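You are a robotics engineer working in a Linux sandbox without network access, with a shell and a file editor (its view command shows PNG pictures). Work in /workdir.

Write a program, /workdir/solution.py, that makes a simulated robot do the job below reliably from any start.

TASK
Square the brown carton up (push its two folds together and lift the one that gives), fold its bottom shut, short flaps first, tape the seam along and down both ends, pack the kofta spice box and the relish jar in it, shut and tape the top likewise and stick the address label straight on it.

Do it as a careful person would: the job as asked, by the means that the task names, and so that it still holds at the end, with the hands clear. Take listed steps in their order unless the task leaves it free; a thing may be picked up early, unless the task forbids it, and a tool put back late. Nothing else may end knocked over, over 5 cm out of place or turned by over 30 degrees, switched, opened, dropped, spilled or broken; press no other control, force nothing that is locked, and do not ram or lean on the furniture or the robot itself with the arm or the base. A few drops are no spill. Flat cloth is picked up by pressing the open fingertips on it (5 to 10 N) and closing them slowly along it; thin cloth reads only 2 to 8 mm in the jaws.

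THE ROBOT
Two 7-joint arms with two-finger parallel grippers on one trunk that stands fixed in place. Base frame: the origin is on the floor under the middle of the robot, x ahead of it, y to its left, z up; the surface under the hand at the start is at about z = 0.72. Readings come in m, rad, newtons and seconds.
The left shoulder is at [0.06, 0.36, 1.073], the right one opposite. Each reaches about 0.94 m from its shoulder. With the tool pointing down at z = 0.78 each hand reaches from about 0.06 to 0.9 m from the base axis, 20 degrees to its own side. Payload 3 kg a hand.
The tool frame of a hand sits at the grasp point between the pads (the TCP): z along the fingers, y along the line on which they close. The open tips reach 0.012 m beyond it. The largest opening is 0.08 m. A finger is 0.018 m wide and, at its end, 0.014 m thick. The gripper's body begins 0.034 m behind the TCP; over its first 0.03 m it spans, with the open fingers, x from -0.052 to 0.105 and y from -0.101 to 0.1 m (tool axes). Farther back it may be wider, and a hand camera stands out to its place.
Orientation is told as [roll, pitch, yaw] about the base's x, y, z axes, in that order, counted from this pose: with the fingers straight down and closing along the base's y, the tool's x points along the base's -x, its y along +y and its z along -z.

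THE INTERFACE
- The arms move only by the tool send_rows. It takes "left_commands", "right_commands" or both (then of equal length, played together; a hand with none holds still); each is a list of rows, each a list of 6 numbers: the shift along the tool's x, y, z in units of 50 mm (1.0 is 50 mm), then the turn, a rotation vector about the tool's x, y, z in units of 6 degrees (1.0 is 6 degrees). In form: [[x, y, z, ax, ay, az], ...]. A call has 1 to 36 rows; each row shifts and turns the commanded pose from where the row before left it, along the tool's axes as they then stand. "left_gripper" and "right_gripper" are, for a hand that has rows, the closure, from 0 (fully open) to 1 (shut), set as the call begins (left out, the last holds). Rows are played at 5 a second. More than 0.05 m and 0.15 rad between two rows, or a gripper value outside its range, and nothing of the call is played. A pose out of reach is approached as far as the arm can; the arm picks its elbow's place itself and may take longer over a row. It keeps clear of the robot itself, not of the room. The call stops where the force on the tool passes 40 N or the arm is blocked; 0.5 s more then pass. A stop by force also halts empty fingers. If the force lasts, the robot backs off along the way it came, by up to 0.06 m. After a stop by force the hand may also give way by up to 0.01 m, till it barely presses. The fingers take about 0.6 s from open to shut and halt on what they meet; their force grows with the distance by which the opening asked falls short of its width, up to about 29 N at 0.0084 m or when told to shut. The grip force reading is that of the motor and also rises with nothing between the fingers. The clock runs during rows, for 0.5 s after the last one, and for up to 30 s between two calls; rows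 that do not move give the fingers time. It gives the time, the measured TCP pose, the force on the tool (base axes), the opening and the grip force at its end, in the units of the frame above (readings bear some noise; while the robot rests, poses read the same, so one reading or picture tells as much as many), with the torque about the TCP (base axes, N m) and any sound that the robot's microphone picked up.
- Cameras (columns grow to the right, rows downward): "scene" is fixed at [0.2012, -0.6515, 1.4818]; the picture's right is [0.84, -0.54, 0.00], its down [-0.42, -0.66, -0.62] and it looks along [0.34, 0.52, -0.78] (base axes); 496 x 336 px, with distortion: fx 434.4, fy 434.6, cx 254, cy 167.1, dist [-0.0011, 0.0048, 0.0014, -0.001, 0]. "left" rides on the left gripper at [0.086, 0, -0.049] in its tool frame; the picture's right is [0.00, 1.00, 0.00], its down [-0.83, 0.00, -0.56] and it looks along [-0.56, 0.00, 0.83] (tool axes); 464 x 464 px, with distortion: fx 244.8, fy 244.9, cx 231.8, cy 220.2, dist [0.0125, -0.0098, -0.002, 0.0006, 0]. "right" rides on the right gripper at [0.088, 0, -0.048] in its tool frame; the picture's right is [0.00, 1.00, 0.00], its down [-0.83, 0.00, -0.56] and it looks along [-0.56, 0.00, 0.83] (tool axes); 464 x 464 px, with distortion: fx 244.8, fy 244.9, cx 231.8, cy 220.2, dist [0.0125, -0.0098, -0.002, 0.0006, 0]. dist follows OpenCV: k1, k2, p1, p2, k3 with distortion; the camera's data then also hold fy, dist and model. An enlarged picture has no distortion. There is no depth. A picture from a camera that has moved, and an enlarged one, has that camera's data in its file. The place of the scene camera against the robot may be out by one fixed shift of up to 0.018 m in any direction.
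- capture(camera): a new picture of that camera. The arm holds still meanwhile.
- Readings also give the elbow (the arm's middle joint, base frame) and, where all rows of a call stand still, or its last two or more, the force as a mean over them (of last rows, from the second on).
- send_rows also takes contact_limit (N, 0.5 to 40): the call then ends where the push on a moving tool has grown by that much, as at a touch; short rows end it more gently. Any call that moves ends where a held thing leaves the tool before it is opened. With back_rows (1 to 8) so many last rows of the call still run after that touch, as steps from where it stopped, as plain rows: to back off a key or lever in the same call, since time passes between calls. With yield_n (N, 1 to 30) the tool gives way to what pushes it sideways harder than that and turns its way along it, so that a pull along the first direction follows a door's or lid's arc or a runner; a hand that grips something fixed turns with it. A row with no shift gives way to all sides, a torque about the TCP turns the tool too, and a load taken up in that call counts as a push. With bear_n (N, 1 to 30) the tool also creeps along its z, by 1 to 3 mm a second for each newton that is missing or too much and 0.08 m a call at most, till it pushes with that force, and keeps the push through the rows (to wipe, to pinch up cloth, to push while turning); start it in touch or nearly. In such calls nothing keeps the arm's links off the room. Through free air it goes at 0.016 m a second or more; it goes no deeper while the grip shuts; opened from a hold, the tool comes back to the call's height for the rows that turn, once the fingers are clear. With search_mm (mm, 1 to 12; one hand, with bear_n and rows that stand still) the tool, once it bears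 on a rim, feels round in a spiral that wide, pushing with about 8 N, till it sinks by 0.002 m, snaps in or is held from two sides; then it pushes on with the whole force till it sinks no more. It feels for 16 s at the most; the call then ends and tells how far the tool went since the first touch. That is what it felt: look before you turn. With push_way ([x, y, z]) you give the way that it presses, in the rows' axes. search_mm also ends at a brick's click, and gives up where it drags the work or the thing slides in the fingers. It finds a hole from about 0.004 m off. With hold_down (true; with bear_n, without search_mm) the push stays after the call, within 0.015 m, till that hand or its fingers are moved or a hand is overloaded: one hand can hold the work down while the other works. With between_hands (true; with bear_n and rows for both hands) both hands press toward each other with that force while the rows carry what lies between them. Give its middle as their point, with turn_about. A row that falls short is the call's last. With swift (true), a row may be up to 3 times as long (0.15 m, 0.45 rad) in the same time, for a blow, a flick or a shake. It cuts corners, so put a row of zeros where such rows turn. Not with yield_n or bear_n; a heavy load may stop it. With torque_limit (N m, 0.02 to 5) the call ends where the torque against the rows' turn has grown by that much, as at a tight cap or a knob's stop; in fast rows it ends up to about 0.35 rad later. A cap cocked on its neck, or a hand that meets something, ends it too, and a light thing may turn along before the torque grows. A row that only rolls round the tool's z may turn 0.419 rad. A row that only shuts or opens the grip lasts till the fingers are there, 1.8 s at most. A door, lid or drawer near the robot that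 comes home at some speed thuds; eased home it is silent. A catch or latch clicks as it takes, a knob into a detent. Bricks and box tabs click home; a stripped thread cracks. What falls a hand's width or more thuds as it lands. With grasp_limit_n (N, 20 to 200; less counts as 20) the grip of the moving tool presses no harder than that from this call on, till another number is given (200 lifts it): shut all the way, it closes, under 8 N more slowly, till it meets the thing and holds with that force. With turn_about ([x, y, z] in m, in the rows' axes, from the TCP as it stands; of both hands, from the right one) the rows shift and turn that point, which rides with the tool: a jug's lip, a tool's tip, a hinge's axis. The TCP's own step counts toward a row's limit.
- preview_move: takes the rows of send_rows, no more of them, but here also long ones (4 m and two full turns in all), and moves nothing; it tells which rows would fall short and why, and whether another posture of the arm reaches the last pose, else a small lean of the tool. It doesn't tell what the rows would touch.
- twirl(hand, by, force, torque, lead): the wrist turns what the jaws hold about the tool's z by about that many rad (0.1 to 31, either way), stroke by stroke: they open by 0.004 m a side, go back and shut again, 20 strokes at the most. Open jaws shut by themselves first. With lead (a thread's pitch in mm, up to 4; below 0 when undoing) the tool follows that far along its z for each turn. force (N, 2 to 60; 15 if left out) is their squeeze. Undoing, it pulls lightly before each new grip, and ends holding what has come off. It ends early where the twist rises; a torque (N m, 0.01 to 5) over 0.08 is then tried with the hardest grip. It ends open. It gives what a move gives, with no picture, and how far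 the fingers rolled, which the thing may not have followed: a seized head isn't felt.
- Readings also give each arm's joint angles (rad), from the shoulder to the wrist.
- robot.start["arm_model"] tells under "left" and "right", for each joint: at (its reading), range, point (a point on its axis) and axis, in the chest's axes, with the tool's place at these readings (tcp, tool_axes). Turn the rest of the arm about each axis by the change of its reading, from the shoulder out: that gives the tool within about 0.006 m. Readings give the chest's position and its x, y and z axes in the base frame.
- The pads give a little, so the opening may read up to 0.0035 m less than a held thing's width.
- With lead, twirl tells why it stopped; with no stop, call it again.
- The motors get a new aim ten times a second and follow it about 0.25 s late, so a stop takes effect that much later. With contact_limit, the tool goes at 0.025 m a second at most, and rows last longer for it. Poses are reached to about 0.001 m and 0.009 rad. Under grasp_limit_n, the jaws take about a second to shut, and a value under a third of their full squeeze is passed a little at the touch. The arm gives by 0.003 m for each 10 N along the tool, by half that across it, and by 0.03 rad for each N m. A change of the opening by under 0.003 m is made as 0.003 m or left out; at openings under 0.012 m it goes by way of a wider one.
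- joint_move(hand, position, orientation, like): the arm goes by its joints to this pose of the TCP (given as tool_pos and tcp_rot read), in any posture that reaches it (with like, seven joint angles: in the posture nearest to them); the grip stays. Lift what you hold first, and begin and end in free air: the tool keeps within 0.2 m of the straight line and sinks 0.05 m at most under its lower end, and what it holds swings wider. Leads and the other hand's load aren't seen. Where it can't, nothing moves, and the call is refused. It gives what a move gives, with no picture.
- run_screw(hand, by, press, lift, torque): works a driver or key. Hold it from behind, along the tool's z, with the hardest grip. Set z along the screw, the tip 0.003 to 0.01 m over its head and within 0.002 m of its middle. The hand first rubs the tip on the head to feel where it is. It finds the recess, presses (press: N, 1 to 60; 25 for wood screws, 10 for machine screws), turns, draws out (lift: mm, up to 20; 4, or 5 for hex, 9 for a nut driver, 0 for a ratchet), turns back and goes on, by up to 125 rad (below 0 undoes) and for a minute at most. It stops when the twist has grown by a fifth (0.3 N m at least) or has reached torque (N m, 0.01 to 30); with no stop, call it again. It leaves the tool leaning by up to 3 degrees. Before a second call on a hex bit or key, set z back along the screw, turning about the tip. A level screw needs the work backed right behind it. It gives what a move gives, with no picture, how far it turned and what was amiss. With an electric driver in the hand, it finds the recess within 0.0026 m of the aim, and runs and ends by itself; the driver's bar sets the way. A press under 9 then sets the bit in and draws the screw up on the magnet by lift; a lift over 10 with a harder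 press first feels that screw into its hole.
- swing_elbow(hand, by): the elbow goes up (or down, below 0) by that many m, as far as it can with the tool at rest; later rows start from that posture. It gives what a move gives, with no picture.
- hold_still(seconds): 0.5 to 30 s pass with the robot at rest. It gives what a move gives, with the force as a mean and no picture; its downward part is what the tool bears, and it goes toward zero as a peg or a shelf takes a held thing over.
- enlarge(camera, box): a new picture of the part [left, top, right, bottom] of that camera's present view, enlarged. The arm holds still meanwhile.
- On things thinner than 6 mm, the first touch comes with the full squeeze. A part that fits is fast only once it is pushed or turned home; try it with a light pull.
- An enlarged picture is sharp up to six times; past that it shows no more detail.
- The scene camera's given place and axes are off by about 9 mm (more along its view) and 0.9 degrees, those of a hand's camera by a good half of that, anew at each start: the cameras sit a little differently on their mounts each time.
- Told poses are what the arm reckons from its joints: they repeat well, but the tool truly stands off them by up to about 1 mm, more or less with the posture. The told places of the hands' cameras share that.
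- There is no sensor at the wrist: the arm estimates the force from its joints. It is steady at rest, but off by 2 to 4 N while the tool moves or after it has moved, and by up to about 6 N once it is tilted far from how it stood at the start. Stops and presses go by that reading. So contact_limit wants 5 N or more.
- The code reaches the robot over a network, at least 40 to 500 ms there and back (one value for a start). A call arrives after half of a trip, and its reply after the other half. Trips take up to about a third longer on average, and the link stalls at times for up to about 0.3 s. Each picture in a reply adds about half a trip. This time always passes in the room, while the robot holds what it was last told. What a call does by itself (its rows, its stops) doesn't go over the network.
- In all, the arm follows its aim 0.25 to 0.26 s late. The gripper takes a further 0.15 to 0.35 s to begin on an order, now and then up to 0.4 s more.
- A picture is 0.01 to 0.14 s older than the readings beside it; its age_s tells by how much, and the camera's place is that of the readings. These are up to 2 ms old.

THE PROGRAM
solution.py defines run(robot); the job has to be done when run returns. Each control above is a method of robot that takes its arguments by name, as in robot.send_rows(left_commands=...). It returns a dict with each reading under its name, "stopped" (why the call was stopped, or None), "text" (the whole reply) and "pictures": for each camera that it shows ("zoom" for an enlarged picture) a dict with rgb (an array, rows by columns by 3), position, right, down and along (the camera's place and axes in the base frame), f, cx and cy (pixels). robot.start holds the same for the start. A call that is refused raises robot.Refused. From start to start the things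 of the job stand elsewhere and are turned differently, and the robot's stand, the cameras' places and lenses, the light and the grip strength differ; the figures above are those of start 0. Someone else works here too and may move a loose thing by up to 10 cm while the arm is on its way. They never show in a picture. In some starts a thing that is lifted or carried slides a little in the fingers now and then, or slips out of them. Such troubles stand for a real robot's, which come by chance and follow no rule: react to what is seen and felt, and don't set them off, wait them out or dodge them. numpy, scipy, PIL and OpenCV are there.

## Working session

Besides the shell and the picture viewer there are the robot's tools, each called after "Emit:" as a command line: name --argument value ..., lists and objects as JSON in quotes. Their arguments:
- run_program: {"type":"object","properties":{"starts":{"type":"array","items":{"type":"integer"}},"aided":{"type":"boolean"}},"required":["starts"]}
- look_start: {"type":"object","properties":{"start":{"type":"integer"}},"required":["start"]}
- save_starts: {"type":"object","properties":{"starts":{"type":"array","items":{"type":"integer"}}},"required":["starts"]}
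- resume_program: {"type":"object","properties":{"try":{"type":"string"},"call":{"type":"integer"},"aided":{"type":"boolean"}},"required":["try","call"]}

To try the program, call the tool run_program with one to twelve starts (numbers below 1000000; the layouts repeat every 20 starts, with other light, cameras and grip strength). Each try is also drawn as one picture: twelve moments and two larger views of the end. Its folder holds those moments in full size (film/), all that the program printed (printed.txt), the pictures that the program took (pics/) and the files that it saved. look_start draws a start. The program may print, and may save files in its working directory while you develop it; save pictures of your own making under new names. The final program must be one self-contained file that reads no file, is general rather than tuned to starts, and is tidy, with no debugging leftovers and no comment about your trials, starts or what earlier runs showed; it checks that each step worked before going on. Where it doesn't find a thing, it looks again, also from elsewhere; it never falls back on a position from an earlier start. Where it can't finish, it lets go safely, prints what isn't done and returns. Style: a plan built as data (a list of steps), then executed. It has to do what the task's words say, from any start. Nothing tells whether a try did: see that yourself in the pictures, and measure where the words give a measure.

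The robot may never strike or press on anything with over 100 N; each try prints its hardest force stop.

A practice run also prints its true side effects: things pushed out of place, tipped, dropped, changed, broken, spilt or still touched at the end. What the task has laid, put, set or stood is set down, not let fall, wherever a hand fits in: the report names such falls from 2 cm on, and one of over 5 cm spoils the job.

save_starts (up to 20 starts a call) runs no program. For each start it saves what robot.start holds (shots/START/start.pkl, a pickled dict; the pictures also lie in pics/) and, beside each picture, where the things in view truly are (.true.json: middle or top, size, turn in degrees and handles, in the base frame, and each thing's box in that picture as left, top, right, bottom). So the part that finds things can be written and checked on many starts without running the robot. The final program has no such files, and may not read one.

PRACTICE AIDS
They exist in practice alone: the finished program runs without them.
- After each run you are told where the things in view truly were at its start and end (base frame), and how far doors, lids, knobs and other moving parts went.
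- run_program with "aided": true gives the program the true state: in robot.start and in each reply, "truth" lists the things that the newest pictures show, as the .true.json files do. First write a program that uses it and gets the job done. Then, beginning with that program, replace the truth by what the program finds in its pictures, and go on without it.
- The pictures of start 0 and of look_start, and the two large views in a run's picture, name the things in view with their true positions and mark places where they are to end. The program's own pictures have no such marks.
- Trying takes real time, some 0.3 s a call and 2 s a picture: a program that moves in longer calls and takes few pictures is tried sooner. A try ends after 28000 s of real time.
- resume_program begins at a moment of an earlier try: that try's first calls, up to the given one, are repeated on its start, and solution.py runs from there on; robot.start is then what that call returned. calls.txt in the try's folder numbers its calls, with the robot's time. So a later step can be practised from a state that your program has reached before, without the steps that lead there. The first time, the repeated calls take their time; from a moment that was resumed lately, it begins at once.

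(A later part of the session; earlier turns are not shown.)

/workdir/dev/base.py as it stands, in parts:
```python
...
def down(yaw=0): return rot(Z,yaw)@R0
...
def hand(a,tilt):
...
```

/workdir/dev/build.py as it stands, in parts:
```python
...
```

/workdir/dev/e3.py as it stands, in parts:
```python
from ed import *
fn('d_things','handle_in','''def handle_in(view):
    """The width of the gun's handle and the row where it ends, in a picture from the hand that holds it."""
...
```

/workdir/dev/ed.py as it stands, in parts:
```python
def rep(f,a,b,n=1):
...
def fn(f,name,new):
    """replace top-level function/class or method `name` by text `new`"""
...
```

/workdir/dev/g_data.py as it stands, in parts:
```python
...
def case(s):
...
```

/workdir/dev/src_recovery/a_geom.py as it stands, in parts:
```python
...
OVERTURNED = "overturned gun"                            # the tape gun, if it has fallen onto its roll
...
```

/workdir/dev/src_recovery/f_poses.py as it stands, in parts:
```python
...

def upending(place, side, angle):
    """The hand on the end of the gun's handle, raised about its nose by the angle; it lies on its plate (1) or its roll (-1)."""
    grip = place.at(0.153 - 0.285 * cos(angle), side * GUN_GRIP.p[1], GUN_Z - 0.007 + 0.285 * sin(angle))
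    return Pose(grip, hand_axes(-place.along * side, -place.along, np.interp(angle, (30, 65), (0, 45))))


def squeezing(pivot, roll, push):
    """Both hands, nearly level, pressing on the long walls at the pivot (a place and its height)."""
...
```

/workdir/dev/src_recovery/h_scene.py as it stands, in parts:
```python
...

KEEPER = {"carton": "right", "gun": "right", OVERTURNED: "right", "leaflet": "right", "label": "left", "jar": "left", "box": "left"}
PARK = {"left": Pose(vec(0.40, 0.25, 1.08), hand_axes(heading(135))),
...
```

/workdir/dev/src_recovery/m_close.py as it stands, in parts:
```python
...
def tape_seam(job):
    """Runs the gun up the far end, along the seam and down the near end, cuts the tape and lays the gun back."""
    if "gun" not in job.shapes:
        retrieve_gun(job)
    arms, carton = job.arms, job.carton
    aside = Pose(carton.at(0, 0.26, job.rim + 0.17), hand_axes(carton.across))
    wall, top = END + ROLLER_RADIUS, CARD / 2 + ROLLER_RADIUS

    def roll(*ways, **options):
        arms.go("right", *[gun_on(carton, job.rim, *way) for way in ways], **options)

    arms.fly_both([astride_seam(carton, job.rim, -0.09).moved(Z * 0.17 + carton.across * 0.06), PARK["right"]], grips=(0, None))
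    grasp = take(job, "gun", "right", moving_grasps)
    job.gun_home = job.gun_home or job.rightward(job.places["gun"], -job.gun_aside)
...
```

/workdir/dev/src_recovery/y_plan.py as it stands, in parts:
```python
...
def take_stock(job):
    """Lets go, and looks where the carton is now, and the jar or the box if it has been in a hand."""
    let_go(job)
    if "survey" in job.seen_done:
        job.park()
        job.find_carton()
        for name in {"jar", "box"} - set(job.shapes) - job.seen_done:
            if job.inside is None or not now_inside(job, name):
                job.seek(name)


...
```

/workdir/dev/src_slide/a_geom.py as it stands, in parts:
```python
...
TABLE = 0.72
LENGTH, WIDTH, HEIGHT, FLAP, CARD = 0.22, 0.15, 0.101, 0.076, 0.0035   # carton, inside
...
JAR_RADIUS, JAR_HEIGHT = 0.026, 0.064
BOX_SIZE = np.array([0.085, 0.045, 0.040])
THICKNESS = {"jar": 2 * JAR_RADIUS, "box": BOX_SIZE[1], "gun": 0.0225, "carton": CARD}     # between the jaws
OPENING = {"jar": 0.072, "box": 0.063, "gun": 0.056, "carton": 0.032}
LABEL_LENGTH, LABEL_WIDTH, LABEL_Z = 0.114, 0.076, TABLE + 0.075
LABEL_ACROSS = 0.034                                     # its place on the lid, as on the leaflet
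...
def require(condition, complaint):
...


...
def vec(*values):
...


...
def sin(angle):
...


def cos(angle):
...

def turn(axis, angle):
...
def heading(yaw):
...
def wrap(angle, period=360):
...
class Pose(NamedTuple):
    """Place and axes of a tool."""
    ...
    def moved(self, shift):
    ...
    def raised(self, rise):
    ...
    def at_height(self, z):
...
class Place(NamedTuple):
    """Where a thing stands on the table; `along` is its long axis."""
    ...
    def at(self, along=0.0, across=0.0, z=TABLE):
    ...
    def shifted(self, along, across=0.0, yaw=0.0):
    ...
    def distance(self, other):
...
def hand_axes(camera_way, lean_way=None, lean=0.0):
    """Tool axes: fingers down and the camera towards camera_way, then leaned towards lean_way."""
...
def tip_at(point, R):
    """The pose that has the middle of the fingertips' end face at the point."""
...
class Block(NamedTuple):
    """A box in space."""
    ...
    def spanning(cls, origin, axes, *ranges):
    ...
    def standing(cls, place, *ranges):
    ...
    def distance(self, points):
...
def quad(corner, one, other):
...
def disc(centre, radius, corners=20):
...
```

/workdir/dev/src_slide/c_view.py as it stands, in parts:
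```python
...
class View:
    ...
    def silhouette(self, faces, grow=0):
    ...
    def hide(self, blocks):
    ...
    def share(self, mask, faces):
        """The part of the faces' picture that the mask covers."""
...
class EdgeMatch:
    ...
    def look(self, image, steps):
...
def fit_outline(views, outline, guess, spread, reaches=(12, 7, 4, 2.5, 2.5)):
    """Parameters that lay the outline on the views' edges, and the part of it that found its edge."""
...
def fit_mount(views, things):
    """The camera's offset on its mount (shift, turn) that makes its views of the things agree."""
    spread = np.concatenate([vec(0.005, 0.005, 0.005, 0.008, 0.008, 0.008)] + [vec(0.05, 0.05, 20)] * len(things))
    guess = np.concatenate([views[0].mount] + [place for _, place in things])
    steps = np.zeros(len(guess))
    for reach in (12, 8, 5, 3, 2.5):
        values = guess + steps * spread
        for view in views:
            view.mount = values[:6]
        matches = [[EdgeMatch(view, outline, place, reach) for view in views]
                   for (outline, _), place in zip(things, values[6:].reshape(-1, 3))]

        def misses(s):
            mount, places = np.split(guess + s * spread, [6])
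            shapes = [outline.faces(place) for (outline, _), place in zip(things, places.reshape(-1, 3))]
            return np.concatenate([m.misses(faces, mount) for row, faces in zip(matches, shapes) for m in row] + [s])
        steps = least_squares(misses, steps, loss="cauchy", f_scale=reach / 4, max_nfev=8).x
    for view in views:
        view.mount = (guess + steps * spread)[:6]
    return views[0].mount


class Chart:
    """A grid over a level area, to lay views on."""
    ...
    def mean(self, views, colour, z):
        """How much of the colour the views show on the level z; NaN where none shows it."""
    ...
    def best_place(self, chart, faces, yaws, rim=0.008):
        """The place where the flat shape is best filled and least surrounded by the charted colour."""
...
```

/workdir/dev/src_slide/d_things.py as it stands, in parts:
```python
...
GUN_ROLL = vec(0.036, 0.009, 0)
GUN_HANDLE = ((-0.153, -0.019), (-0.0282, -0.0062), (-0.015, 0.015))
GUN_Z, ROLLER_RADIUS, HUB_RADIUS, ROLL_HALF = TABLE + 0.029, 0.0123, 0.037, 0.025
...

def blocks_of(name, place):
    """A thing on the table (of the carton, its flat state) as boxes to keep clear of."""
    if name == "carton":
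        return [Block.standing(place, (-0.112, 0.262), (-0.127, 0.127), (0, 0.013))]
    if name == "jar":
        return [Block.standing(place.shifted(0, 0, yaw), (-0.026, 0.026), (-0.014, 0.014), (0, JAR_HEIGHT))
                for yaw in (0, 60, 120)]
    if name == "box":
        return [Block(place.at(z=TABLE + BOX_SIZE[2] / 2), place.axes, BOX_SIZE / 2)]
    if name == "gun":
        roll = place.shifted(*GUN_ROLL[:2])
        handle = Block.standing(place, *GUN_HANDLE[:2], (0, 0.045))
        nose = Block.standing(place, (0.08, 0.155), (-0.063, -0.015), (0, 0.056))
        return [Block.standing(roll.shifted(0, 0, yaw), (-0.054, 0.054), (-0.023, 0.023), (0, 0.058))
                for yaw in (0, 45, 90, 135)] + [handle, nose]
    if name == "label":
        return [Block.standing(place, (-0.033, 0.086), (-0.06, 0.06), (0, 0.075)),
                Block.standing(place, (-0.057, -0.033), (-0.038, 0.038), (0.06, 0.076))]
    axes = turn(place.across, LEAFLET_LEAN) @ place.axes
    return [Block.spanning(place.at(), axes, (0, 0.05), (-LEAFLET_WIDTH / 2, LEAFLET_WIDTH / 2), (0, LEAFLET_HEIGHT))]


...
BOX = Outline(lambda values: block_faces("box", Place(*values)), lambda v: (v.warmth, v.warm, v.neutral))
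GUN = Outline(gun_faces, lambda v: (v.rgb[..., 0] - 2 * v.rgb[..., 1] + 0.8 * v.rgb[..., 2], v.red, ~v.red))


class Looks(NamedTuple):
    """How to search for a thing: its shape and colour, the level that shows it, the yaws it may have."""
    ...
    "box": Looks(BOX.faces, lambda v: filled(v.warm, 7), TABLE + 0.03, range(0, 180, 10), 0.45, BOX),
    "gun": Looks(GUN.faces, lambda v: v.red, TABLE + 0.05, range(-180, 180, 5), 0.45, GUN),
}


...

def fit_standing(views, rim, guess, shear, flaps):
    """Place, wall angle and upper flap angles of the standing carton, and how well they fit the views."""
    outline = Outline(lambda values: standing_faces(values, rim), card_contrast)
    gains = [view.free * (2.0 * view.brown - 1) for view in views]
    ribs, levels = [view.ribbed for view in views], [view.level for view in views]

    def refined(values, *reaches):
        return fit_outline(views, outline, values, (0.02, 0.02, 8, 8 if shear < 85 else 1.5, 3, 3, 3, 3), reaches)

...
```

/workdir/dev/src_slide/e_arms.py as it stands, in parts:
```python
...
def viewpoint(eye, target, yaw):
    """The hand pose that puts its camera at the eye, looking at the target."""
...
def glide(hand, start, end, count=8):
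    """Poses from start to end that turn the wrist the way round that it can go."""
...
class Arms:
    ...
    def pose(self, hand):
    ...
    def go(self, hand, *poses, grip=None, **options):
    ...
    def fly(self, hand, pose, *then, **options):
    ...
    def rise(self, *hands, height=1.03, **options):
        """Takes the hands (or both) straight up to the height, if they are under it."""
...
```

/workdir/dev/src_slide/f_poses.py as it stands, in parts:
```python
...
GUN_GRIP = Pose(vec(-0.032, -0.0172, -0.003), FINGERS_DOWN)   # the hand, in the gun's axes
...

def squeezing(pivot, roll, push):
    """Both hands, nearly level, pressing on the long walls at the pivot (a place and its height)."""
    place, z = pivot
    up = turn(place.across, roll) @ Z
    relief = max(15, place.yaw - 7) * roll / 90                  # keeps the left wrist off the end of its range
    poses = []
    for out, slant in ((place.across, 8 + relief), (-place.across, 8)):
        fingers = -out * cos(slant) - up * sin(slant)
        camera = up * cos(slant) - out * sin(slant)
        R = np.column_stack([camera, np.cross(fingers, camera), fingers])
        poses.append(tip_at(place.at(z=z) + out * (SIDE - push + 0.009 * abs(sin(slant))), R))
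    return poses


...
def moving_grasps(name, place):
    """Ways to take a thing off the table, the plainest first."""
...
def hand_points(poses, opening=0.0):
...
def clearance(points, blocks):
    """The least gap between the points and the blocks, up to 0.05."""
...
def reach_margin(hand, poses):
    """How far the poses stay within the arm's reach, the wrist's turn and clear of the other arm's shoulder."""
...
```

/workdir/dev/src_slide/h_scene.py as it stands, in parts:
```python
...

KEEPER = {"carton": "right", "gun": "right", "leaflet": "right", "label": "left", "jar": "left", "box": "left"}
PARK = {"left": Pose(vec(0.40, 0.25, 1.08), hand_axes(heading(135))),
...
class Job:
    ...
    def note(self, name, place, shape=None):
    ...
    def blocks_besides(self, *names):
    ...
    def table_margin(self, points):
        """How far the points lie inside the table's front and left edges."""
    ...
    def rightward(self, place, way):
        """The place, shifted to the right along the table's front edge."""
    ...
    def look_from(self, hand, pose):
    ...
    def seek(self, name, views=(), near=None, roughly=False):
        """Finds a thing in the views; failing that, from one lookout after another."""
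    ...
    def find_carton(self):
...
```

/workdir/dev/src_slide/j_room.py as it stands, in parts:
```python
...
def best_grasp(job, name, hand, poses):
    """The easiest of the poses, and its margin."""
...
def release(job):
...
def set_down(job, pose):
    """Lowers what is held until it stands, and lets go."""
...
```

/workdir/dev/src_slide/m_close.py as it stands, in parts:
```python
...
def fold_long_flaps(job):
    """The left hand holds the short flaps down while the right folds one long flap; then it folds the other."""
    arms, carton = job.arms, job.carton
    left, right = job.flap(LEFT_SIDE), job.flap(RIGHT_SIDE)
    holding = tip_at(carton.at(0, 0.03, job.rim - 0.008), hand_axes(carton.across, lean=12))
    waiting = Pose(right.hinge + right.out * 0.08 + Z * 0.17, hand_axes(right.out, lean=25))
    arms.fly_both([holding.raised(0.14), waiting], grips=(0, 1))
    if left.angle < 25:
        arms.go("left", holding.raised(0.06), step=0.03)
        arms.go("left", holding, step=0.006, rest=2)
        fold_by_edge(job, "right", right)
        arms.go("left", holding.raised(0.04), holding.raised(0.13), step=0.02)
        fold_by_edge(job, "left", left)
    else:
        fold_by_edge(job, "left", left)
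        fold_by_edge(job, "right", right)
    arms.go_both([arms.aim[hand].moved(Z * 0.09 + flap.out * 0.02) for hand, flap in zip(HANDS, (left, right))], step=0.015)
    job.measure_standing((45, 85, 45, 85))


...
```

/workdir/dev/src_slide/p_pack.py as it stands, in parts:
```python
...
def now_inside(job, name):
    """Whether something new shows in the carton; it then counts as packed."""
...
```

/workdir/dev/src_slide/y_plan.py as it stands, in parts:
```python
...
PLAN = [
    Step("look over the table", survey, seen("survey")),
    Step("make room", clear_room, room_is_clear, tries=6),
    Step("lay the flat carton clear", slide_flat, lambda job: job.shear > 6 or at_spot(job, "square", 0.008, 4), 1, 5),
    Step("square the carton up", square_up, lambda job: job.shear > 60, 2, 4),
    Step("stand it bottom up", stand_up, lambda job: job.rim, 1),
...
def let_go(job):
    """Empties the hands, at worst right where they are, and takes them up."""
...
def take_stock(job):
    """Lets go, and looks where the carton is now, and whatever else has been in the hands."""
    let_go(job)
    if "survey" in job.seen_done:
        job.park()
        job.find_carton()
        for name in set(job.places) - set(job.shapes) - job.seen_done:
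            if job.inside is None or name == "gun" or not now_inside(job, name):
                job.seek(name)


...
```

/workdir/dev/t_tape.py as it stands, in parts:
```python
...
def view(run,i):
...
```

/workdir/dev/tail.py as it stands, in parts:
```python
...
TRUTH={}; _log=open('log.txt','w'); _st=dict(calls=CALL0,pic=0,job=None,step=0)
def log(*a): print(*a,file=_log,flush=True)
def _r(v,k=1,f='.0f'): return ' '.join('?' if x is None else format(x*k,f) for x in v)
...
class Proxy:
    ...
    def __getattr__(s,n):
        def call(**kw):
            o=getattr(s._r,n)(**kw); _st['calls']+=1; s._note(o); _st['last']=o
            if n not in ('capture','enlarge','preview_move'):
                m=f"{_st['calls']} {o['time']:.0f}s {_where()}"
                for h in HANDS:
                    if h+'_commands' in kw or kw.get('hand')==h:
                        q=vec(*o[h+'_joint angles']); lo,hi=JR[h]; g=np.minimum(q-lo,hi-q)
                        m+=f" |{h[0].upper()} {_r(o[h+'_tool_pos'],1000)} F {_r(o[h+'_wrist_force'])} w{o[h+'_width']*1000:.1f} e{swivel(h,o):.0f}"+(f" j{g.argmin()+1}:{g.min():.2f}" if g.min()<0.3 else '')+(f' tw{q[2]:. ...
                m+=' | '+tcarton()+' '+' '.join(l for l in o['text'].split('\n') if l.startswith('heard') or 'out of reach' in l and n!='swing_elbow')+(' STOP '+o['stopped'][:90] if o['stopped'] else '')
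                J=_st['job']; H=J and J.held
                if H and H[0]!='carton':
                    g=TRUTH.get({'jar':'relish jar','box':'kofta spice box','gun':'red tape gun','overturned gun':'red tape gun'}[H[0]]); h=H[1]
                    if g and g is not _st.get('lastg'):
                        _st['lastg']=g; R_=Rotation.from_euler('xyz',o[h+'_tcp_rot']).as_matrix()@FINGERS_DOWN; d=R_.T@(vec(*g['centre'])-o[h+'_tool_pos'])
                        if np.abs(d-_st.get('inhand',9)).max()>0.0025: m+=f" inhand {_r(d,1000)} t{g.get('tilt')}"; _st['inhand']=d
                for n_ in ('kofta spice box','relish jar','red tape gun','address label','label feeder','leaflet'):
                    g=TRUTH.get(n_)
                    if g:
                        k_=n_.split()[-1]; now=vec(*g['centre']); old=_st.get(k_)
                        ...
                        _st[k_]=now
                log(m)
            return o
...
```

View /tmp/m.png

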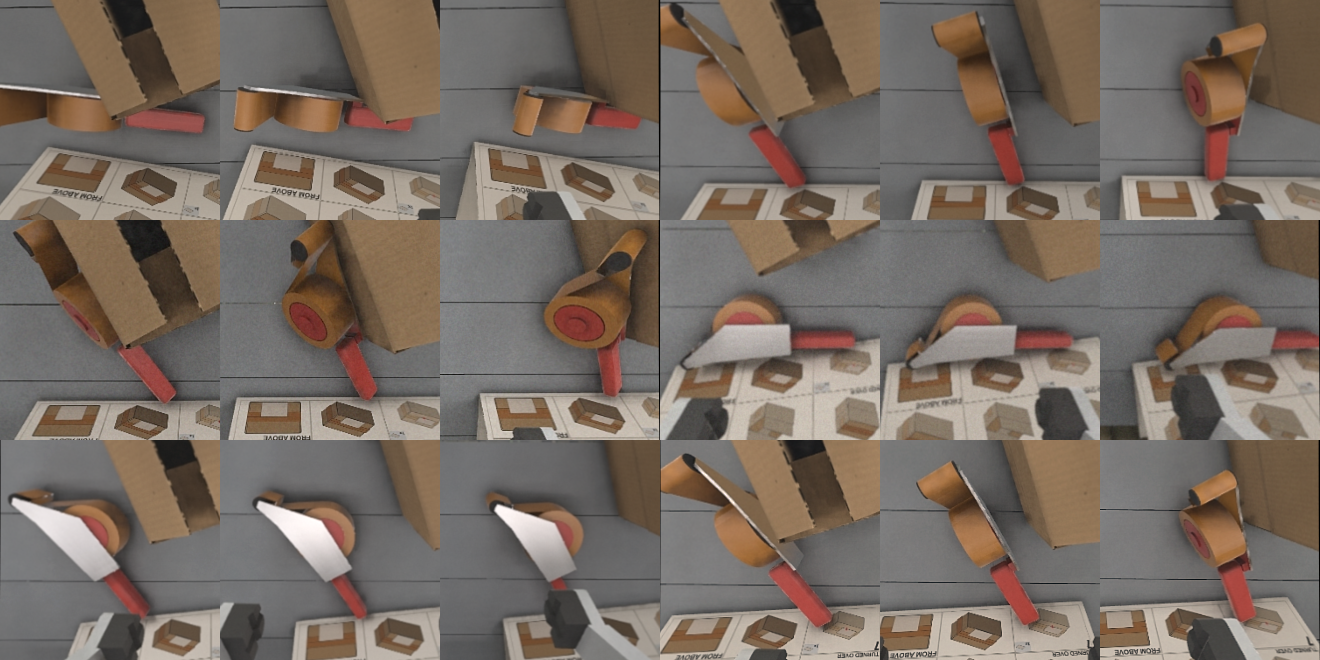

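```bash
cd /workdir/dev; cat > /tmp/a.py <<'E'
from g_data import *
def overturned_gun_faces(values):
    place = Place(*values)
    hub = disc(GUN_ROLL * (1, -1, 1) + Z * (TABLE + 2 * ROLL_HALF), HUB_RADIUS, 48)
    handle = Block.standing(place, (-0.153, -0.04), (0.0062, 0.0282), (0.007, 0.037))
    return handle.faces() + [place.at(z=0) + hub[hub[:, 1] < -0.022] @ place.axes.T]
def edgewise_gun_faces(values):
    place = Place(*values)
    axes = place.axes @ turn(Y, -18) @ turn(X, -90)
    return Block.spanning(place.at(z=TABLE + 0.049), axes, *GUN_HANDLE).faces()
def bar(place): return [quad(place.at(-0.058,-0.013),place.along*0.116,place.across*0.026)]
L={'plate':gun_faces,'over':overturned_gun_faces,'edge':edgewise_gun_faces}
import sys
sel=eval(sys.argv[1])
for s in S:
    V,st,T,call=case(s); g=T['red tape gun']; t=Place(*g['centre'][:2],g['yaw'])
    V=[V[k] for k in sel]; out=f"{s} t{g['tilt']:3d}"
    chart=Chart((.3,1),(-.8,.1),.003)
    p,sc=chart.best_place(chart.mean(V,lambda v:v.red,TABLE+.04),bar,range(0,180,5))
    out+=f' sc{sc:.2f}'
    R=[]
    for n,faces in L.items():
      for flip in (0,180):
        mid=np.concatenate(faces((0,0,0))[:6]).mean(0)
        val,found=fit_outline(V,GUN._replace(faces=faces),p.shifted(0,0,flip).shifted(-mid[0],-mid[1]),(.02,.02,10),(12,7,4,2.5,2.5))
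        q=Place(*val); d=t.axes.T@(q.at()-t.at())*1000
        R.append((found,f" | {n} f{found:.2f} [{d[0]:4.0f},{d[1]:4.0f},{wrap(q.yaw-t.yaw):4.0f}]"))
    print(out+''.join(r[1] for r in sorted(R)[::-1][:3]))
E
export PYTHONPATH=.:$PYTHONPATH; time python /tmp/a.py 0,1,2;  python /tmp/a.py 1,2,4
```

```text
320 t 90 sc0.69 | edge f0.49 [  -5,  -0,   0] | edge f0.42 [-172, -14,-171] | over f0.39 [-185,  15,-175]
321 t 90 sc0.68 | edge f0.58 [   9,  -1,   1] | over f0.38 [-186,  -3,-165] | over f0.29 [  10,  13,  15]
323 t 60 sc0.68 | edge f0.43 [   3,  -9,  -0] | over f0.29 [-189,  12,-180] | over f0.26 [   4, -21,   0]
324 t  0 sc0.76 | plate f0.80 [   1,  -0,   0] | plate f0.53 [-171, -35,-180] | over f0.45 [-194,  -1, 180]
326 t176 sc0.53 | over f0.62 [  -2,   2,   2] | over f0.47 [-198,  33,-179] | plate f0.30 [-197,  -6,-179]
328 t 90 sc0.73 | edge f0.66 [  -3,   0,   1] | edge f0.41 [-169, -13,-172] | plate f0.26 [-165, -26,-172]
330 t 90 sc0.67 | edge f0.52 [  10,   2,   1] | over f0.31 [-184,   3,-167] | edge f0.28 [-185,  -7,-175]
333 t176 sc0.74 | over f0.69 [  -0,   3,   2] | over f0.53 [-190,  31,-178] | plate f0.41 [-169,  -4,-179]
335 t 90 sc0.66 | edge f0.47 [  12,   1,   0] | over f0.23 [-179,   6,-169] | edge f0.23 [-182,  -6,-176]
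336 t 90 sc0.66 | edge f0.50 [  -3,  -2,  -0] | over f0.41 [-181,   2,-166] | over f0.35 [  15,  16,  14]
339 t 90 sc0.66 | edge f0.29 [  -8,   5,   0] | edge f0.28 [-175,  -4,-174] | plate f0.22 [-176, -14,-172]
320 t 90 sc0.53 | over f0.35 [-184,  15,-175] | edge f0.32 [-181, -16,-171] | over f0.29 [  11,  -2,   5]
321 t 90 sc0.66 | edge f0.61 [  12,  -2,   0] | edge f0.32 [-183, -12,-174] | plate f0.24 [  11,  32,   9]
323 t 60 sc0.70 | edge f0.38 [   3,  -8,  -0] | edge f0.24 [-185,   2, 173] | plate f0.22 [ -12,  -3,  -5]
324 t  0 sc0.80 | plate f0.76 [   1,   0,   0] | edge f0.44 [  -0,  -0,   9] | plate f0.41 [-190, -37,-179]
326 t176 sc0.54 | over f0.53 [  -2,   2,   1] | over f0.42 [-186,  33,-179] | plate f0.25 [-161,  -5,-179]
328 t 90 sc0.53 | edge f0.47 [  -4,   1,   1] | edge f0.33 [-188,  -8,-176] | over f0.18 [  11,  -2,   8]
330 t 90 sc0.64 | edge f0.53 [  13,   1,   0] | edge f0.31 [-185,  -6,-176] | plate f0.18 [-157,  -3, 167]
333 t176 sc0.69 | over f0.71 [  -2,   4,   2] | over f0.46 [-187,  36, 180] | edge f0.42 [ -22,   0,  -9]
335 t 90 sc0.64 | edge f0.42 [  14,   2,   0] | edge f0.28 [-182,  -6,-176] | over f0.17 [-179,  14,-175]
336 t 90 sc0.58 | edge f0.49 [  -5,  -1,   0] | over f0.31 [-185,   4,-169] | edge f0.30 [-185, -23,-166]
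339 t 90 sc0.69 | edge f0.33 [ -15,   3,  -1] | edge f0.30 [-162,  -4,-174] | plate f0.20 [-180, -13,-176]
real	0m15.199s
user	0m14.659s
sys	0m0.305s
```

```bash
cd /workdir/dev
cat > /tmp/e.py <<'E'
from ed import *
rep('a_geom','''THICKNESS = {"jar": 2 * JAR_RADIUS, "box": BOX_SIZE[1], "gun": 0.0225, "carton": CARD}     # between the jaws
OPENING = {"jar": 0.072, "box": 0.063, "gun": 0.056, "carton": 0.032}
''','''ON_EDGE, OVERTURNED = "gun on edge", "overturned gun"    # how the tape gun may lie after a fall, if not on its plate
THICKNESS = {"jar": 2 * JAR_RADIUS, "box": BOX_SIZE[1], "gun": 0.0225, OVERTURNED: 0.0225, "carton": CARD}     # between the jaws
OPENING = {"jar": 0.072, "box": 0.063, "gun": 0.056, OVERTURNED: 0.056, "carton": 0.032}
''')
rep('d_things','''def blocks_of(name, place):''','''def overturned_gun_faces(values):
    """As much of them as its plate leaves in view when that is on top."""
    place = Place(*values)
    hub = disc(GUN_ROLL * (1, -1, 1) + Z * (TABLE + 2 * ROLL_HALF), HUB_RADIUS, 48)
    handle = Block.standing(place, (-0.153, -0.04), (0.0062, 0.0282), (0.007, 0.037))
    return handle.faces() + [place.at(z=0) + hub[hub[:, 1] < -0.022] @ place.axes.T]


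def edgewise_gun_faces(values):
    """The handle, when the gun stands on its roll's rim and the handle's end."""
    place = Place(*values)
    return Block.spanning(place.at(z=TABLE + 0.049), place.axes @ turn(Y, -18) @ turn(X, -90), *GUN_HANDLE).faces()


def blocks_of(name, place):''')
rep('d_things','''    if name == "gun":
        roll = place''','''    if name in LIES:
        roll = place''')
rep('d_things','''v.red, ~v.red))
''','''v.red, ~v.red))
LIES = {"gun": GUN, OVERTURNED: GUN._replace(faces=overturned_gun_faces), ON_EDGE: GUN._replace(faces=edgewise_gun_faces)}
''')
rep('d_things','''0.45, GUN),
''','''0.45, GUN),
    OVERTURNED: Looks(overturned_gun_faces, lambda v: v.red, TABLE + 0.042, range(-180, 180, 5), 0.45, LIES[OVERTURNED]),
''')
rep('d_things','''def fit_standing(''','''def find_fallen_gun(views, others):
    """How and where the gun lies: of all the ways to have its handle on the red bar in the views, the one that fits best."""
    chart = Chart((0.2, 1.0), (-0.9, 0.2), 0.003)
    red = chart.mean(views, lambda v: v.red & ~v.silhouette(others, 1), TABLE + 0.04)
    bar, score = chart.best_place(red, lambda p: [quad(p.at(-0.058, -0.013), p.along * 0.116, p.across * 0.026)], range(0, 180, 5))
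    require(score > 0.4, "the gun is nowhere to be seen")
    fits = []
    for (lie, outline), way in product(LIES.items(), (bar, bar.shifted(0, 0, 180))):
        handle = np.concatenate(outline.faces(Place(0, 0))[:6]).mean(0)
        values, found = fit_outline(views, outline, way.shifted(*-handle[:2]), (0.02, 0.02, 10))
        roll = Block.standing(way, (0.09, 0.16), (-0.03, 0.03), (0.02, 0.06)).faces()
        fits.append((found + np.nan_to_num([view.share(view.warm, roll) for view in views]).mean(), lie, Place(*values)))
    return max(fits)[1:]


def fit_standing(''')
rep('f_poses','''def squeezing(''','''def upending(place, side, angle):
    """The hand on the end of the gun's handle, raised about the nose by the angle; the gun lies on its plate (1) or its roll (-1)."""
    grip = place.at(0.153 - 0.285 * cos(angle), side * GUN_GRIP.p[1], GUN_Z - 0.007 + 0.285 * sin(angle))
    return Pose(grip, hand_axes(-place.along * side, -place.along, np.interp(angle, (30, 65), (0, 45))))


def squeezing(''')
rep('h_scene','''KEEPER = {"carton": "right", "gun": "right", "leaflet": "right", "label": "left", "jar": "left", "box": "left"}''',
'''KEEPER = {"carton": "right", "gun": "right", OVERTURNED: "right", "leaflet": "right", "label": "left", "jar": "left", "box": "left"}''')
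rep('m_close','''    arms, carton = job.arms, job.carton
    aside =''','''    if "gun" not in job.shapes:
        retrieve_gun(job)
    arms, carton = job.arms, job.carton
    aside =''')
rep('y_plan','''and whatever else has been in the hands."""''','''and the jar or the box if it has been in a hand."""''')
rep('y_plan','''        for name in set(job.places) - set(job.shapes) - job.seen_done:
            if job.inside is None or name == "gun" or not now_inside(job, name):''','''        for name in {"jar", "box"} - set(job.shapes) - job.seen_done:
            if job.inside is None or not now_inside(job, name):''')
open('src/n_fallen.py','w').write('''
# ---------------------------------------------------------------- if the gun has slipped from the fingers

def gun_lies_well(job):
    """Whether the gun lies on its plate and points away from the robot, with room for the hand."""
    place = job.places["gun"]
    return "gun" in job.shapes and -50 < wrap(place.yaw) < 80 and best_grasp(job, "gun", "right", moving_grasps("gun", place))[1] > 0


def look_for_gun(job, near):
    """How and where the gun lies, from three views round about the point."""
    job.arms.rise()
    views = [job.look_from("right", viewpoint(near + vec(-0.09, aside, 0.45), near + Y * aside, 0)) for aside in (-0.2, 0, 0.2)]
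    others = [face for block in job.blocks_besides("carton", "leaflet") for face in block.faces()]
    return find_fallen_gun(views, others)


def drag_gun(job, place, home):
    """Drags the gun by its roll into the open, at first along the leaflet; if it is on edge, that lays it down. Returns where to."""
    arms, blocks, sideways = job.arms, job.blocks_besides(), job.places["leaflet"].across

    def openness(point):
        room = min(block.distance(point + Z * 0.05) for block in blocks)
        return min(room - 0.24, job.table_margin(point) - 0.19, 0) - 0.2 * np.linalg.norm(point - home.at())

    def path(touch):
        return [touch.moved(shift) for shift in (*np.linspace(0, corner, 12), *np.linspace(corner, way, 6))]

    def room(touch):
        return min(reach_margin("right", path(touch)), clearance(hand_points(path(touch)), blocks), 0.02) - touch.R[2, 2] * 0.3

    goal = max((job.rightward(Place(home.x + ahead, home.y), aside).at()
                for ahead, aside in product(np.arange(-1, 7) * 0.025, np.arange(-6, 3) * 0.025)), key=openness)
    way = goal - place.at(GUN_ROLL[0])
    corner = sideways * (way @ sideways)
    top = place.at(GUN_ROLL[0], 0, GUN_Z + ROLL_HALF)
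    touch = max((tip_at(top, hand_axes(heading(yaw), lean=lean)) for yaw in range(0, 360, 10) for lean in (0, 8)), key=room)
    arms.fly("right", touch.at_height(1.03), touch.raised(0.12), grip=1)
    require(arms.go("right", touch.raised(-0.01), step=0.005, contact_limit=8), "the gun doesn't lie as it seemed")
    arms.go("right", arms.aim["right"].moved(corner), arms.aim["right"].moved(way), step=0.012, bear_n=12)
    arms.go("right", arms.pose("right").raised(0.03))
    return goal


def turn_gun_back(job, home):
    """Lifts the overturned gun by its handle's end, swings it through under the hand and lays it down the other way up."""
    arms = job.arms
    take(job, OVERTURNED, "right", lambda _, place: [upending(place, -1, 0)])
    lifting, laying = ([upending(place, side, angle) for angle in np.linspace(0, 65, 9)]
                       for place, side in ((job.places[OVERTURNED], -1), (home, 1)))
    arms.go("right", *lifting, lifting[-1].raised(0.06), step=0.02)
    arms.fly("right", laying[-1].raised(0.06), step=0.02, spin=5, rest=2)
    arms.go("right", *laying[::-1], step=0.015, rest=1)
    release(job)


def swing_gun_round(job):
    """Takes the gun with the hand the other way round, and turns it just over the table till it points away from the robot."""
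    grasp = take(job, "gun", "right", lambda name, place: [Pose(moving_grasps(name, place)[0].p, hand_axes(place.along))])
    turned = Pose(grasp.p, hand_axes(heading(-30)))
    job.arms.go("right", grasp.raised(0.003), *glide("right", grasp.raised(0.003), turned.raised(0.003)), spin=6)
    set_down(job, turned)


def retrieve_gun(job):
    """Finds the gun after a mishap; if it has fallen badly, brings it to where and how it can be taken."""
    home = job.gun_home = job.gun_home or job.rightward(job.places["gun"], -job.gun_aside)
    with suppress(Trouble):
        job.seek("gun")
    if gun_lies_well(job):
        return
    for lie in LIES:
        job.shapes.pop(lie, None)
    _, place = look_for_gun(job, job.carton.at(0.11, -0.16))
    lie, place = look_for_gun(job, drag_gun(job, place, home))
    require(lie != ON_EDGE, "the gun still stands on edge")
    job.note(lie, place)
    if lie == OVERTURNED:
        turn_gun_back(job, home)
    elif not gun_lies_well(job):
        swing_gun_round(job)
    job.arms.rise(rest=1)
    job.seek("gun", [job.look("right")])
    job.find_carton()
''')
E
export PYTHONPATH=.:$PYTHONPATH; python /tmp/e.py
cat > /tmp/a.py <<'E'
from g_data import *
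for sel in ((0,1,2),(1,2,4)):
  for s in S:
    V,st,T,call=case(s); g=T['red tape gun']; t=Place(*g['centre'][:2],g['yaw'])
    lie,q=find_fallen_gun([V[k] for k in sel],[]); d=t.axes.T@(q.at()-t.at())*1000
    print(s,g['tilt'],lie,f"[{d[0]:4.0f},{d[1]:4.0f},{wrap(q.yaw-t.yaw):4.0f}]",end=' ; ')
  print()
E
python /tmp/a.py; cat > x_stop.txt <<'E'
_take0=take
def take(job,name,hand,grasps):
    g=_take0(job,name,hand,grasps)
    if name=='gun' and grasps is moving_grasps:
        job.arms.robot.capture(camera='scene'); log('TAKEN',TRUTH.get('red tape gun')); let_go(job); raise KeyError('end')
    return g
_look_gun0=look_for_gun
def look_for_gun(job,near):
    r=_look_gun0(job,near); job.arms.robot.capture(camera='scene'); g=TRUTH.get('red tape gun')
    log('LIE',r[0],_r(r[1][:2],1000),f'{r[1].yaw:.0f} true',_r(g['centre'],1000),g['yaw'],g['tilt']); return r
E
cp x_stop.txt extra.py; python build.py 10 135_start321 9_172 9
```

```text
320 90 gun on edge [  -5,  -0,   0] ; 321 90 gun on edge [   9,  -1,   1] ; 323 60 gun on edge [   3,  -9,  -0] ; 324 0 gun [   1,  -0,   0] ; 326 176 overturned gun [-198,  33,-179] ; 328 90 gun on edge [  -3,   0,   1] ; 330 90 gun on edge [  10,   2,   1] ; 333 176 overturned gun [  -0,   3,   2] ; 335 90 gun on edge [  12,   1,   0] ; 336 90 gun on edge [  -3,  -2,  -0] ; 339 90 gun on edge [  -8,   4,  -0] ; 
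320 90 overturned gun [  11,  -2,   5] ; 321 90 gun on edge [  12,  -2,   0] ; 323 60 gun on edge [   3,  -8,  -0] ; 324 0 gun [   1,   0,   0] ; 326 176 overturned gun [-186,  33,-179] ; 328 90 gun on edge [ -12,   1,   2] ; 330 90 gun on edge [  13,   2,   1] ; 333 176 overturned gun [  -2,   4,   2] ; 335 90 gun on edge [  14,   2,   0] ; 336 90 gun on edge [  -5,  -3,  -1] ; 339 90 gun on edge [ -15,   3,  -1] ; 
resume 135_start321 call 172
2316 lines
```

```bash
cd /workdir/dev; cat > /tmp/e.py <<'E'
from ed import *
rep('d_things','''    red = chart.mean(views, lambda v: v.red & ~v.silhouette(others, 1), TABLE + 0.04)
    bar, score = chart.best_place(red, lambda p: [quad(p.at(-0.058, -0.013), p.along * 0.116, p.across * 0.026)], range(0, 180, 5))
''','''    bar, score = chart.best_place(chart.mean(views, lambda v: v.red, TABLE + 0.04),
                                  lambda p: [quad(p.at(-0.058, -0.013), p.along * 0.116, p.across * 0.026)], range(0, 180, 5))
''')
rep('d_things','''        fits.append((found + np.nan_to_num([view.share(view.warm, roll) for view in views]).mean(), lie, Place(*values)))
''','''        tape = np.nan_to_num([view.share(view.warm & ~view.silhouette(others), roll) for view in views]).mean()
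        fits.append((found + tape, lie, Place(*values)))
''')
rep('n_fallen','''    others = [face for block in job.blocks_besides("carton", "leaflet") for face in block.faces()]
    return find_fallen_gun(views, others)
''','''    for view in views:
        view.hide(job.blocks_besides("carton", "leaflet", "label"))
    return find_fallen_gun(views, [face for block in job.blocks_besides() for face in block.faces()])
''')
E
export PYTHONPATH=.:$PYTHONPATH; python /tmp/e.py
sed -i 's/for k in sel\],\[\])/for k in sel],[f for sh in st["shapes"].values() for b in sh for f in b.faces()])/' /tmp/a.py; python /tmp/a.py; sed -i "s/^_look_gun0=/View.share=_share0\n_look_gun0=/" x_stop.txt; cp x_stop.txt extra.py; python build.py 10 135_start321 9_172 9
```

```text
320 90 gun on edge [  -5,  -0,   0] ; 321 90 gun on edge [   9,  -1,   1] ; 323 60 gun on edge [   3,  -9,  -0] ; 324 0 gun [   1,  -0,   0] ; 326 176 overturned gun [  -2,   2,   2] ; 328 90 gun on edge [  -3,   0,   1] ; 330 90 gun on edge [  10,   2,   1] ; 333 176 overturned gun [  -0,   3,   2] ; 335 90 gun on edge [  12,   1,   0] ; 336 90 gun on edge [  -3,  -2,  -0] ; 339 90 gun on edge [  -8,   4,  -0] ; 
320 90 overturned gun [  11,  -2,   5] ; 321 90 gun on edge [  12,  -2,   0] ; 323 60 gun on edge [   3,  -8,  -0] ; 324 0 gun [   1,   0,   0] ; 326 176 overturned gun [  -2,   2,   1] ; 328 90 gun on edge [ -12,   1,   2] ; 330 90 gun on edge [  13,   2,   1] ; 333 176 overturned gun [  -2,   4,   2] ; 335 90 gun on edge [  14,   2,   0] ; 336 90 gun on edge [  -5,  -3,  -1] ; 339 90 gun on edge [ -15,   3,  -1] ; 
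resume 135_start321 call 172
2319 lines
```

Emit:
resume_program --try "135_start321" --call 172 --aided true

```text
start 321: the program ran to its end; ended at 650 s after 165 calls; force stops 1, the hardest at 40 N; side effects: none; picture: runs/137_start321/film.png
truly, at the start (base frame, m): brown carton middle [0.55, -0.175, 0.722], turned -90.0 degrees; kofta spice box middle [0.508, 0.16, 0.74], turned 68.0 degrees; brown carton inside top [0.505, -0.175, 0.798], turned -90.0 degrees; relish jar middle [0.414, 0.169, 0.752], turned 52.0 degrees; address label middle [0.645, 0.08, 0.795], turned -90.0 degrees; brown carton back bottom flap middle [0.461, -0.325, 0.731], turned to 0.0 degrees (shut 90.0, open 0.0); brown carton back wall middle [0.55, -0.325, 0.731], turned to 178.0 degrees (shut 90.0, open 0.0); brown carton front bottom flap middle [0.461, -0.175, 0.722], turned to 0.0 degrees (shut 90.0, open 0.0); brown carton left bottom flap middle [0.465, -0.14, 0.728], turned to 0.0 degrees (shut 90.0, open 0.0); brown carton back top flap middle [0.639, -0.325, 0.731], turned to 0.0 degrees (shut 90.0, open 0.0); label feeder middle [0.671, 0.08, 0.757], turned -90.0 degrees; brown carton left wall middle [0.55, -0.14, 0.728], turned to 2.0 degrees (shut 90.0, open 0.0); brown carton front top flap middle [0.639, -0.175, 0.722], turned to 0.0 degrees (shut 90.0, open 0.0); brown carton left top flap middle [0.635, -0.14, 0.728], turned to 0.0 degrees (shut 90.0, open 0.0); red tape gun middle [0.514, -0.606, 0.749], turned 10.0 degrees
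truly, at the end (base frame, m): brown carton middle [0.498, -0.119, 0.846], turned -160.0 degrees; kofta spice box middle [0.55, 0.179, 0.74], turned 180.0 degrees; brown carton inside top [0.525, -0.191, 0.891], turned -160.0 degrees; relish jar middle [0.431, 0.298, 0.752], turned 52.0 degrees; address label middle [0.645, 0.08, 0.795], turned -90.0 degrees; brown carton front bottom flap middle [0.509, -0.147, 0.921], turned to 51.8 degrees (shut 90.0, open 0.0); brown carton back bottom flap middle [0.535, -0.237, 0.92], turned to 52.3 degrees (shut 90.0, open 0.0); brown carton right bottom flap middle [0.453, -0.219, 0.894], turned to 88.7 degrees (shut 90.0, open 0.0); brown carton back wall middle [0.546, -0.265, 0.846], turned to 92.4 degrees (shut 90.0, open 0.0); brown carton right wall middle [0.417, -0.231, 0.846], turned to 87.6 degrees (shut 90.0, open 0.0); brown carton left bottom flap middle [0.591, -0.165, 0.894], turned to 88.7 degrees (shut 90.0, open 0.0); brown carton front top flap middle [0.499, -0.12, 0.758], turned to 1.3 degrees (shut 90.0, open 0.0); brown carton back top flap middle [0.546, -0.265, 0.758], turned to 0.2 degrees (shut 90.0, open 0.0); brown carton right top flap middle [0.417, -0.231, 0.762], turned to -0.0 degrees (shut 90.0, open 0.0); red tape gun middle [0.63, -0.607, 0.797], turned -173.0 degrees
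truly, parts that move: brown carton back bottom flap turns from 90 (shut) to 0 (open) degrees: 0 at the start, -19.7 to 89.5 on the way, 52.3 at the end; brown carton back wall turns from 90 (shut) to 0 (open) degrees: 178 at the start, 45 to 178 on the way, 92.4 at the end; brown carton front bottom flap turns from 90 (shut) to 0 (open) degrees: 0 at the start, -2.4 to 90 on the way, 51.8 at the end; brown carton left bottom flap turns from 90 (shut) to 0 (open) degrees: 0 at the start, 0 to 114.4 on the way, 88.7 at the end; brown carton back top flap turns from 90 (shut) to 0 (open) degrees: 0 at the start, -0.2 to 3.4 on the way, 0.2 at the end; brown carton left wall turns from 90 (shut) to 0 (open) degrees: 2 at the start, 2 to 135 on the way, 87.6 at the end; brown carton front top flap turns from 90 (shut) to 0 (open) degrees: 0 at the start, -0.4 to 5 on the way, 1.3 at the end; brown carton left top flap turns from 90 (shut) to 0 (open) degrees: 0 at the start, 0 to 0 on the way, 0 at the end
Trouble on trying to tape the bottom: stopped in row 27 (right hand): the force on the tool passed its limit a
Trouble on trying to tape the bottom: the gun still stands on edge
Trouble on trying to tape the bottom: the gun is nowhere to be seen
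Trouble on trying to tape the bottom: the gun is nowhere to be seen
Trouble on trying to tape the bottom: the gun is nowhere to be seen
Trouble on trying to tape the bottom: the gun is nowhere to be seen
Trouble on trying to tape the bottom: the gun is nowhere to be seen
Stopped, as it doesn't work. Not done: tape the bottom; turn it upright; spread the top open; pack the spice b
```

```bash
cd /workdir/dev; grep -v "look v\|   fit" ../runs/137_start321/log.txt | grep -v "seek:\|look_for_gun:\|park\|untwist\|watch" | cut -c1-220 | head -40
```

```text
== 9 tape the bottom (call 172)
   drift right -1.6 1.6 1.0 0.21
LIE gun on edge 647 -324 198 true 656 -323 769 -163.0 90
188 382s drag_gun:1862<retrieve_gun:1899 |R 614 -334 906 F 0 1 1 w0.0 e10 | = 
189 385s drag_gun:1863<retrieve_gun:1899 |R 614 -335 840 F 1 -0 0 w0.0 e14 | =  STOP stopped in row 16 (right hand): the force on the tool changed by as much as was asked; the *gun 653 -323 772 y-163 t90
190 391s drag_gun:1864<retrieve_gun:1899 |R 594 -606 838 F 0 0 2 w9.9 e13 | =  STOP stopped in row 27 (right hand): the force on the tool passed its limit at 40 N (the readin *gun 652 -587 781 y-163 t90
!! TROUBLE Trouble('stopped in row 27 (right hand): the force on the tool passed its limit at 40 N (the readings are from after the stop); the commanded pose is now the measured one') 839
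191 393s rise:864<let_go:2114 |R 594 -606 1029 F 0 0 -2 w0.0 e5 | =  *gun 680 -579 769 y-164 t90
   cpu 11s  carton=(0.521,-0.192,20)[-0,1,0] label=(0.642,0.082,1)[-2,2,1] gun=(0.512,-0.604,11)[-170,8,-5] leaflet=(0.798,-0.248,0)[-4,2,0] jar=(0.428,0.298,0)[-3,0] box=(0.549,0.178,0)[-1,-1,0] sh 87 fl 54 88 52 85 | c
== 9 tape the bottom (call 198)
LIE gun on edge 671 -581 198 true 680 -579 769 -164.0 90
214 433s drag_gun:1862<retrieve_gun:1899 |R 637 -592 907 F -0 -0 0 w0.0 e3 | = 
215 437s drag_gun:1863<retrieve_gun:1899 |R 637 -593 839 F -1 0 0 w0.0 e3 | =  STOP stopped in row 17 (right hand): the force on the tool changed by as much as was asked; the
216 439s drag_gun:1864<retrieve_gun:1899 |R 538 -604 828 F -0 1 -0 w0.0 e1 | =  *gun 631 -607 797 y-173 t90
217 440s drag_gun:1865<retrieve_gun:1899 |R 538 -603 848 F 1 2 -1 w0.0 e1 | = 
   drift right 1.9 0.4 -10.5 0.33
LIE gun on edge 764 -537 198 true 630 -607 797 -173.0 90
!! TROUBLE Trouble('the gun still stands on edge') 51
   cpu 10s  carton=(0.521,-0.191,21)[-0,1,1] label=(0.642,0.082,1)[-2,2,1] gun=(0.512,-0.604,11)[-115,26,4] leaflet=(0.798,-0.248,0)[-4,2,0] jar=(0.428,0.298,0)[-3,0] box=(0.549,0.178,0)[-1,-1,0] sh 87 fl 54 86 52 85 | c
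== 9 tape the bottom (call 232)
!! TROUBLE Trouble('the gun is nowhere to be seen') 51
   cpu 10s  carton=(0.521,-0.191,20)[-0,1,0] label=(0.642,0.082,1)[-2,2,1] gun=(0.512,-0.604,11)[-115,26,4] leaflet=(0.798,-0.248,0)[-4,2,0] jar=(0.428,0.298,0)[-3,0] box=(0.549,0.178,0)[-1,-1,0] sh 87 fl 54 92 52 81 | c
== 9 tape the bottom (call 253)
!! TROUBLE Trouble('the gun is nowhere to be seen') 51
   cpu 13s  carton=(0.521,-0.192,21)[-0,1,1] label=(0.642,0.082,1)[-2,2,1] gun=(0.512,-0.604,11)[-115,26,4] leaflet=(0.798,-0.248,0)[-4,2,0] jar=(0.428,0.298,0)[-3,0] box=(0.549,0.178,0)[-1,-1,0] sh 87 fl 54 88 52 86 | c
== 9 tape the bottom (call 274)
!! TROUBLE Trouble('the gun is nowhere to be seen') 51
   cpu 9s  carton=(0.521,-0.191,21)[-0,1,1] label=(0.642,0.082,1)[-2,2,1] gun=(0.512,-0.604,11)[-115,26,4] leaflet=(0.798,-0.248,0)[-4,2,0] jar=(0.428,0.298,0)[-3,0] box=(0.549,0.178,0)[-1,-1,0] sh 87 fl 54 88 52 86 | c 
== 9 tape the bottom (call 295)
!! TROUBLE Trouble('the gun is nowhere to be seen') 51
   cpu 10s  carton=(0.521,-0.191,21)[-0,1,1] label=(0.642,0.082,1)[-2,2,1] gun=(0.512,-0.604,11)[-115,26,4] leaflet=(0.798,-0.248,0)[-4,2,0] jar=(0.428,0.298,0)[-3,0] box=(0.549,0.178,0)[-1,-1,0] sh 87 fl 54 86 52 86 | c
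== 9 tape the bottom (call 316)
!! TROUBLE Trouble('the gun is nowhere to be seen') 51
   cpu 10s  carton=(0.521,-0.192,21)[-0,1,1] label=(0.642,0.082,1)[-2,2,1] gun=(0.512,-0.604,11)[-115,26,4] leaflet=(0.798,-0.248,0)[-4,2,0] jar=(0.428,0.298,0)[-3,0] box=(0.549,0.178,0)[-1,-1,0] sh 87 fl 54 90 52 86 | c
```

```bash
cd /workdir/dev; cat > /tmp/e.py <<'E'
from ed import *
rep('d_things','''    if name in LIES:
        roll = place''','''    if name == ON_EDGE:
        return [Block.standing(place, span, (-0.03, 0.03), (0, top)) for span, top in (((-0.02, 0.07), 0.108), ((0.07, 0.14), 0.158))]
    if name in ("gun", OVERTURNED):
        roll = place''')
fn('n_fallen','drag_gun','''
def drag_gun(job, lie, place, home):
    """Drags the gun under the fingertips into the open, at first along the leaflet. Returns where to."""
    arms, blocks, sideways = job.arms, job.blocks_besides(), job.places["leaflet"].across

    def openness(point):
        room = min(block.distance(point + Z * 0.05) for block in blocks)
        return min(room - 0.24, job.table_margin(point) - 0.19, 0) - 0.2 * np.linalg.norm(point - home.at())

    def room(touch):
        poses = [touch.moved(shift) for shift in (*np.linspace(0, corner, 12), *np.linspace(corner, way, 6))]
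        return min(reach_margin("right", poses), clearance(hand_points(poses), blocks),
                   clearance(hand_points([touch.raised(0.008)]), blocks_of(lie, place)))

    goal = max((job.rightward(Place(home.x + ahead, home.y), aside).at()
                for ahead, aside in product(np.arange(-1, 7) * 0.025, np.arange(-6, 3) * 0.025)), key=openness)
    way = goal - place.at(GUN_ROLL[0])
    corner = sideways * (way @ sideways)
    if lie == ON_EDGE:                                           # by the handle, or it would roll
        spots, slope = [place.at(-back, 0, TABLE + 0.079 - back * 0.325) for back in (0.07, 0.09, 0.11)], turn(place.across, -15)
    else:
        spots, slope = [place.at(GUN_ROLL[0], 0, GUN_Z + ROLL_HALF)], np.eye(3)
    touch = max((tip_at(spot, slope @ hand_axes(heading(yaw))) for spot in spots for yaw in range(0, 360, 10)), key=room)
    require(room(touch) > -0.025, "the right hand can't get at the gun")
    arms.fly("right", touch.at_height(1.03), touch.raised(0.1), grip=1)
    require(arms.go("right", touch.raised(-0.015), step=0.005, contact_limit=8), "the gun doesn't lie as it seemed")
    arms.go("right", arms.aim["right"].moved(corner), arms.aim["right"].moved(way), step=0.012, bear_n=12)
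    return goal


def tip_gun_over(job, place):
    """Pushes the gun that stands on edge over onto its plate."""
    R = hand_axes(place.along, lean=-15)
    start, end = (tip_at(place.at(GUN_ROLL[0], across, TABLE + 0.094), R) for across in (0.06, -0.05))
    job.arms.fly("right", start.at_height(1.03), start, grip=1, rest=1)
    job.arms.go("right", end, step=0.02, rest=2)
''')
fn('n_fallen','retrieve_gun','''
def retrieve_gun(job):
    """Finds the gun after a mishap; if it has fallen badly, brings it to where and how it can be taken."""
    home = job.gun_home = job.gun_home or job.rightward(job.places["gun"], -job.gun_aside)
    with suppress(Trouble):
        job.seek("gun")
    if gun_lies_well(job):
        return
    for lie in LIES:
        job.shapes.pop(lie, None)
    spot = drag_gun(job, *look_for_gun(job, job.carton.at(0.11, -0.16)), home)
    lie, place = look_for_gun(job, spot)
    if lie == ON_EDGE:
        tip_gun_over(job, place)
        lie, place = look_for_gun(job, spot)
    require(lie != ON_EDGE, "the gun still stands on edge")
    job.note(lie, place)
    if lie == OVERTURNED:
        turn_gun_back(job, home)
    elif not gun_lies_well(job):
        swing_gun_round(job)
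    job.arms.rise(rest=1)
    job.seek("gun", [job.look("right")])
    job.find_carton()
''')
E
export PYTHONPATH=.:$PYTHONPATH; python /tmp/e.py
cat >> x_stop.txt <<'E'
PLAN[9]=PLAN[9]._replace(tries=2); FULL=PLAN
E
cat > gl.sh <<'E'
#!/bin/bash
grep -v "look v\|   fit\|drift" ../runs/$1/log.txt | grep -v "^[0-9]* [0-9]*s \(seek:\|look_for_gun:\|park\|untwist\|watch\|rise\|take_posture\)" | sed 's/STOP stopped in row \([0-9]*\) (right hand): the force on the tool/STOP r\1/; s/ by as much as was asked; the//; s/<retrieve_gun:[0-9]*//' | cut -c1-${W:-150} | head -${2:-40}
E
chmod +x gl.sh; cp x_stop.txt extra.py; python build.py 10 135_start321 9_172 9
```

```text
resume 135_start321 call 172
2335 lines
```

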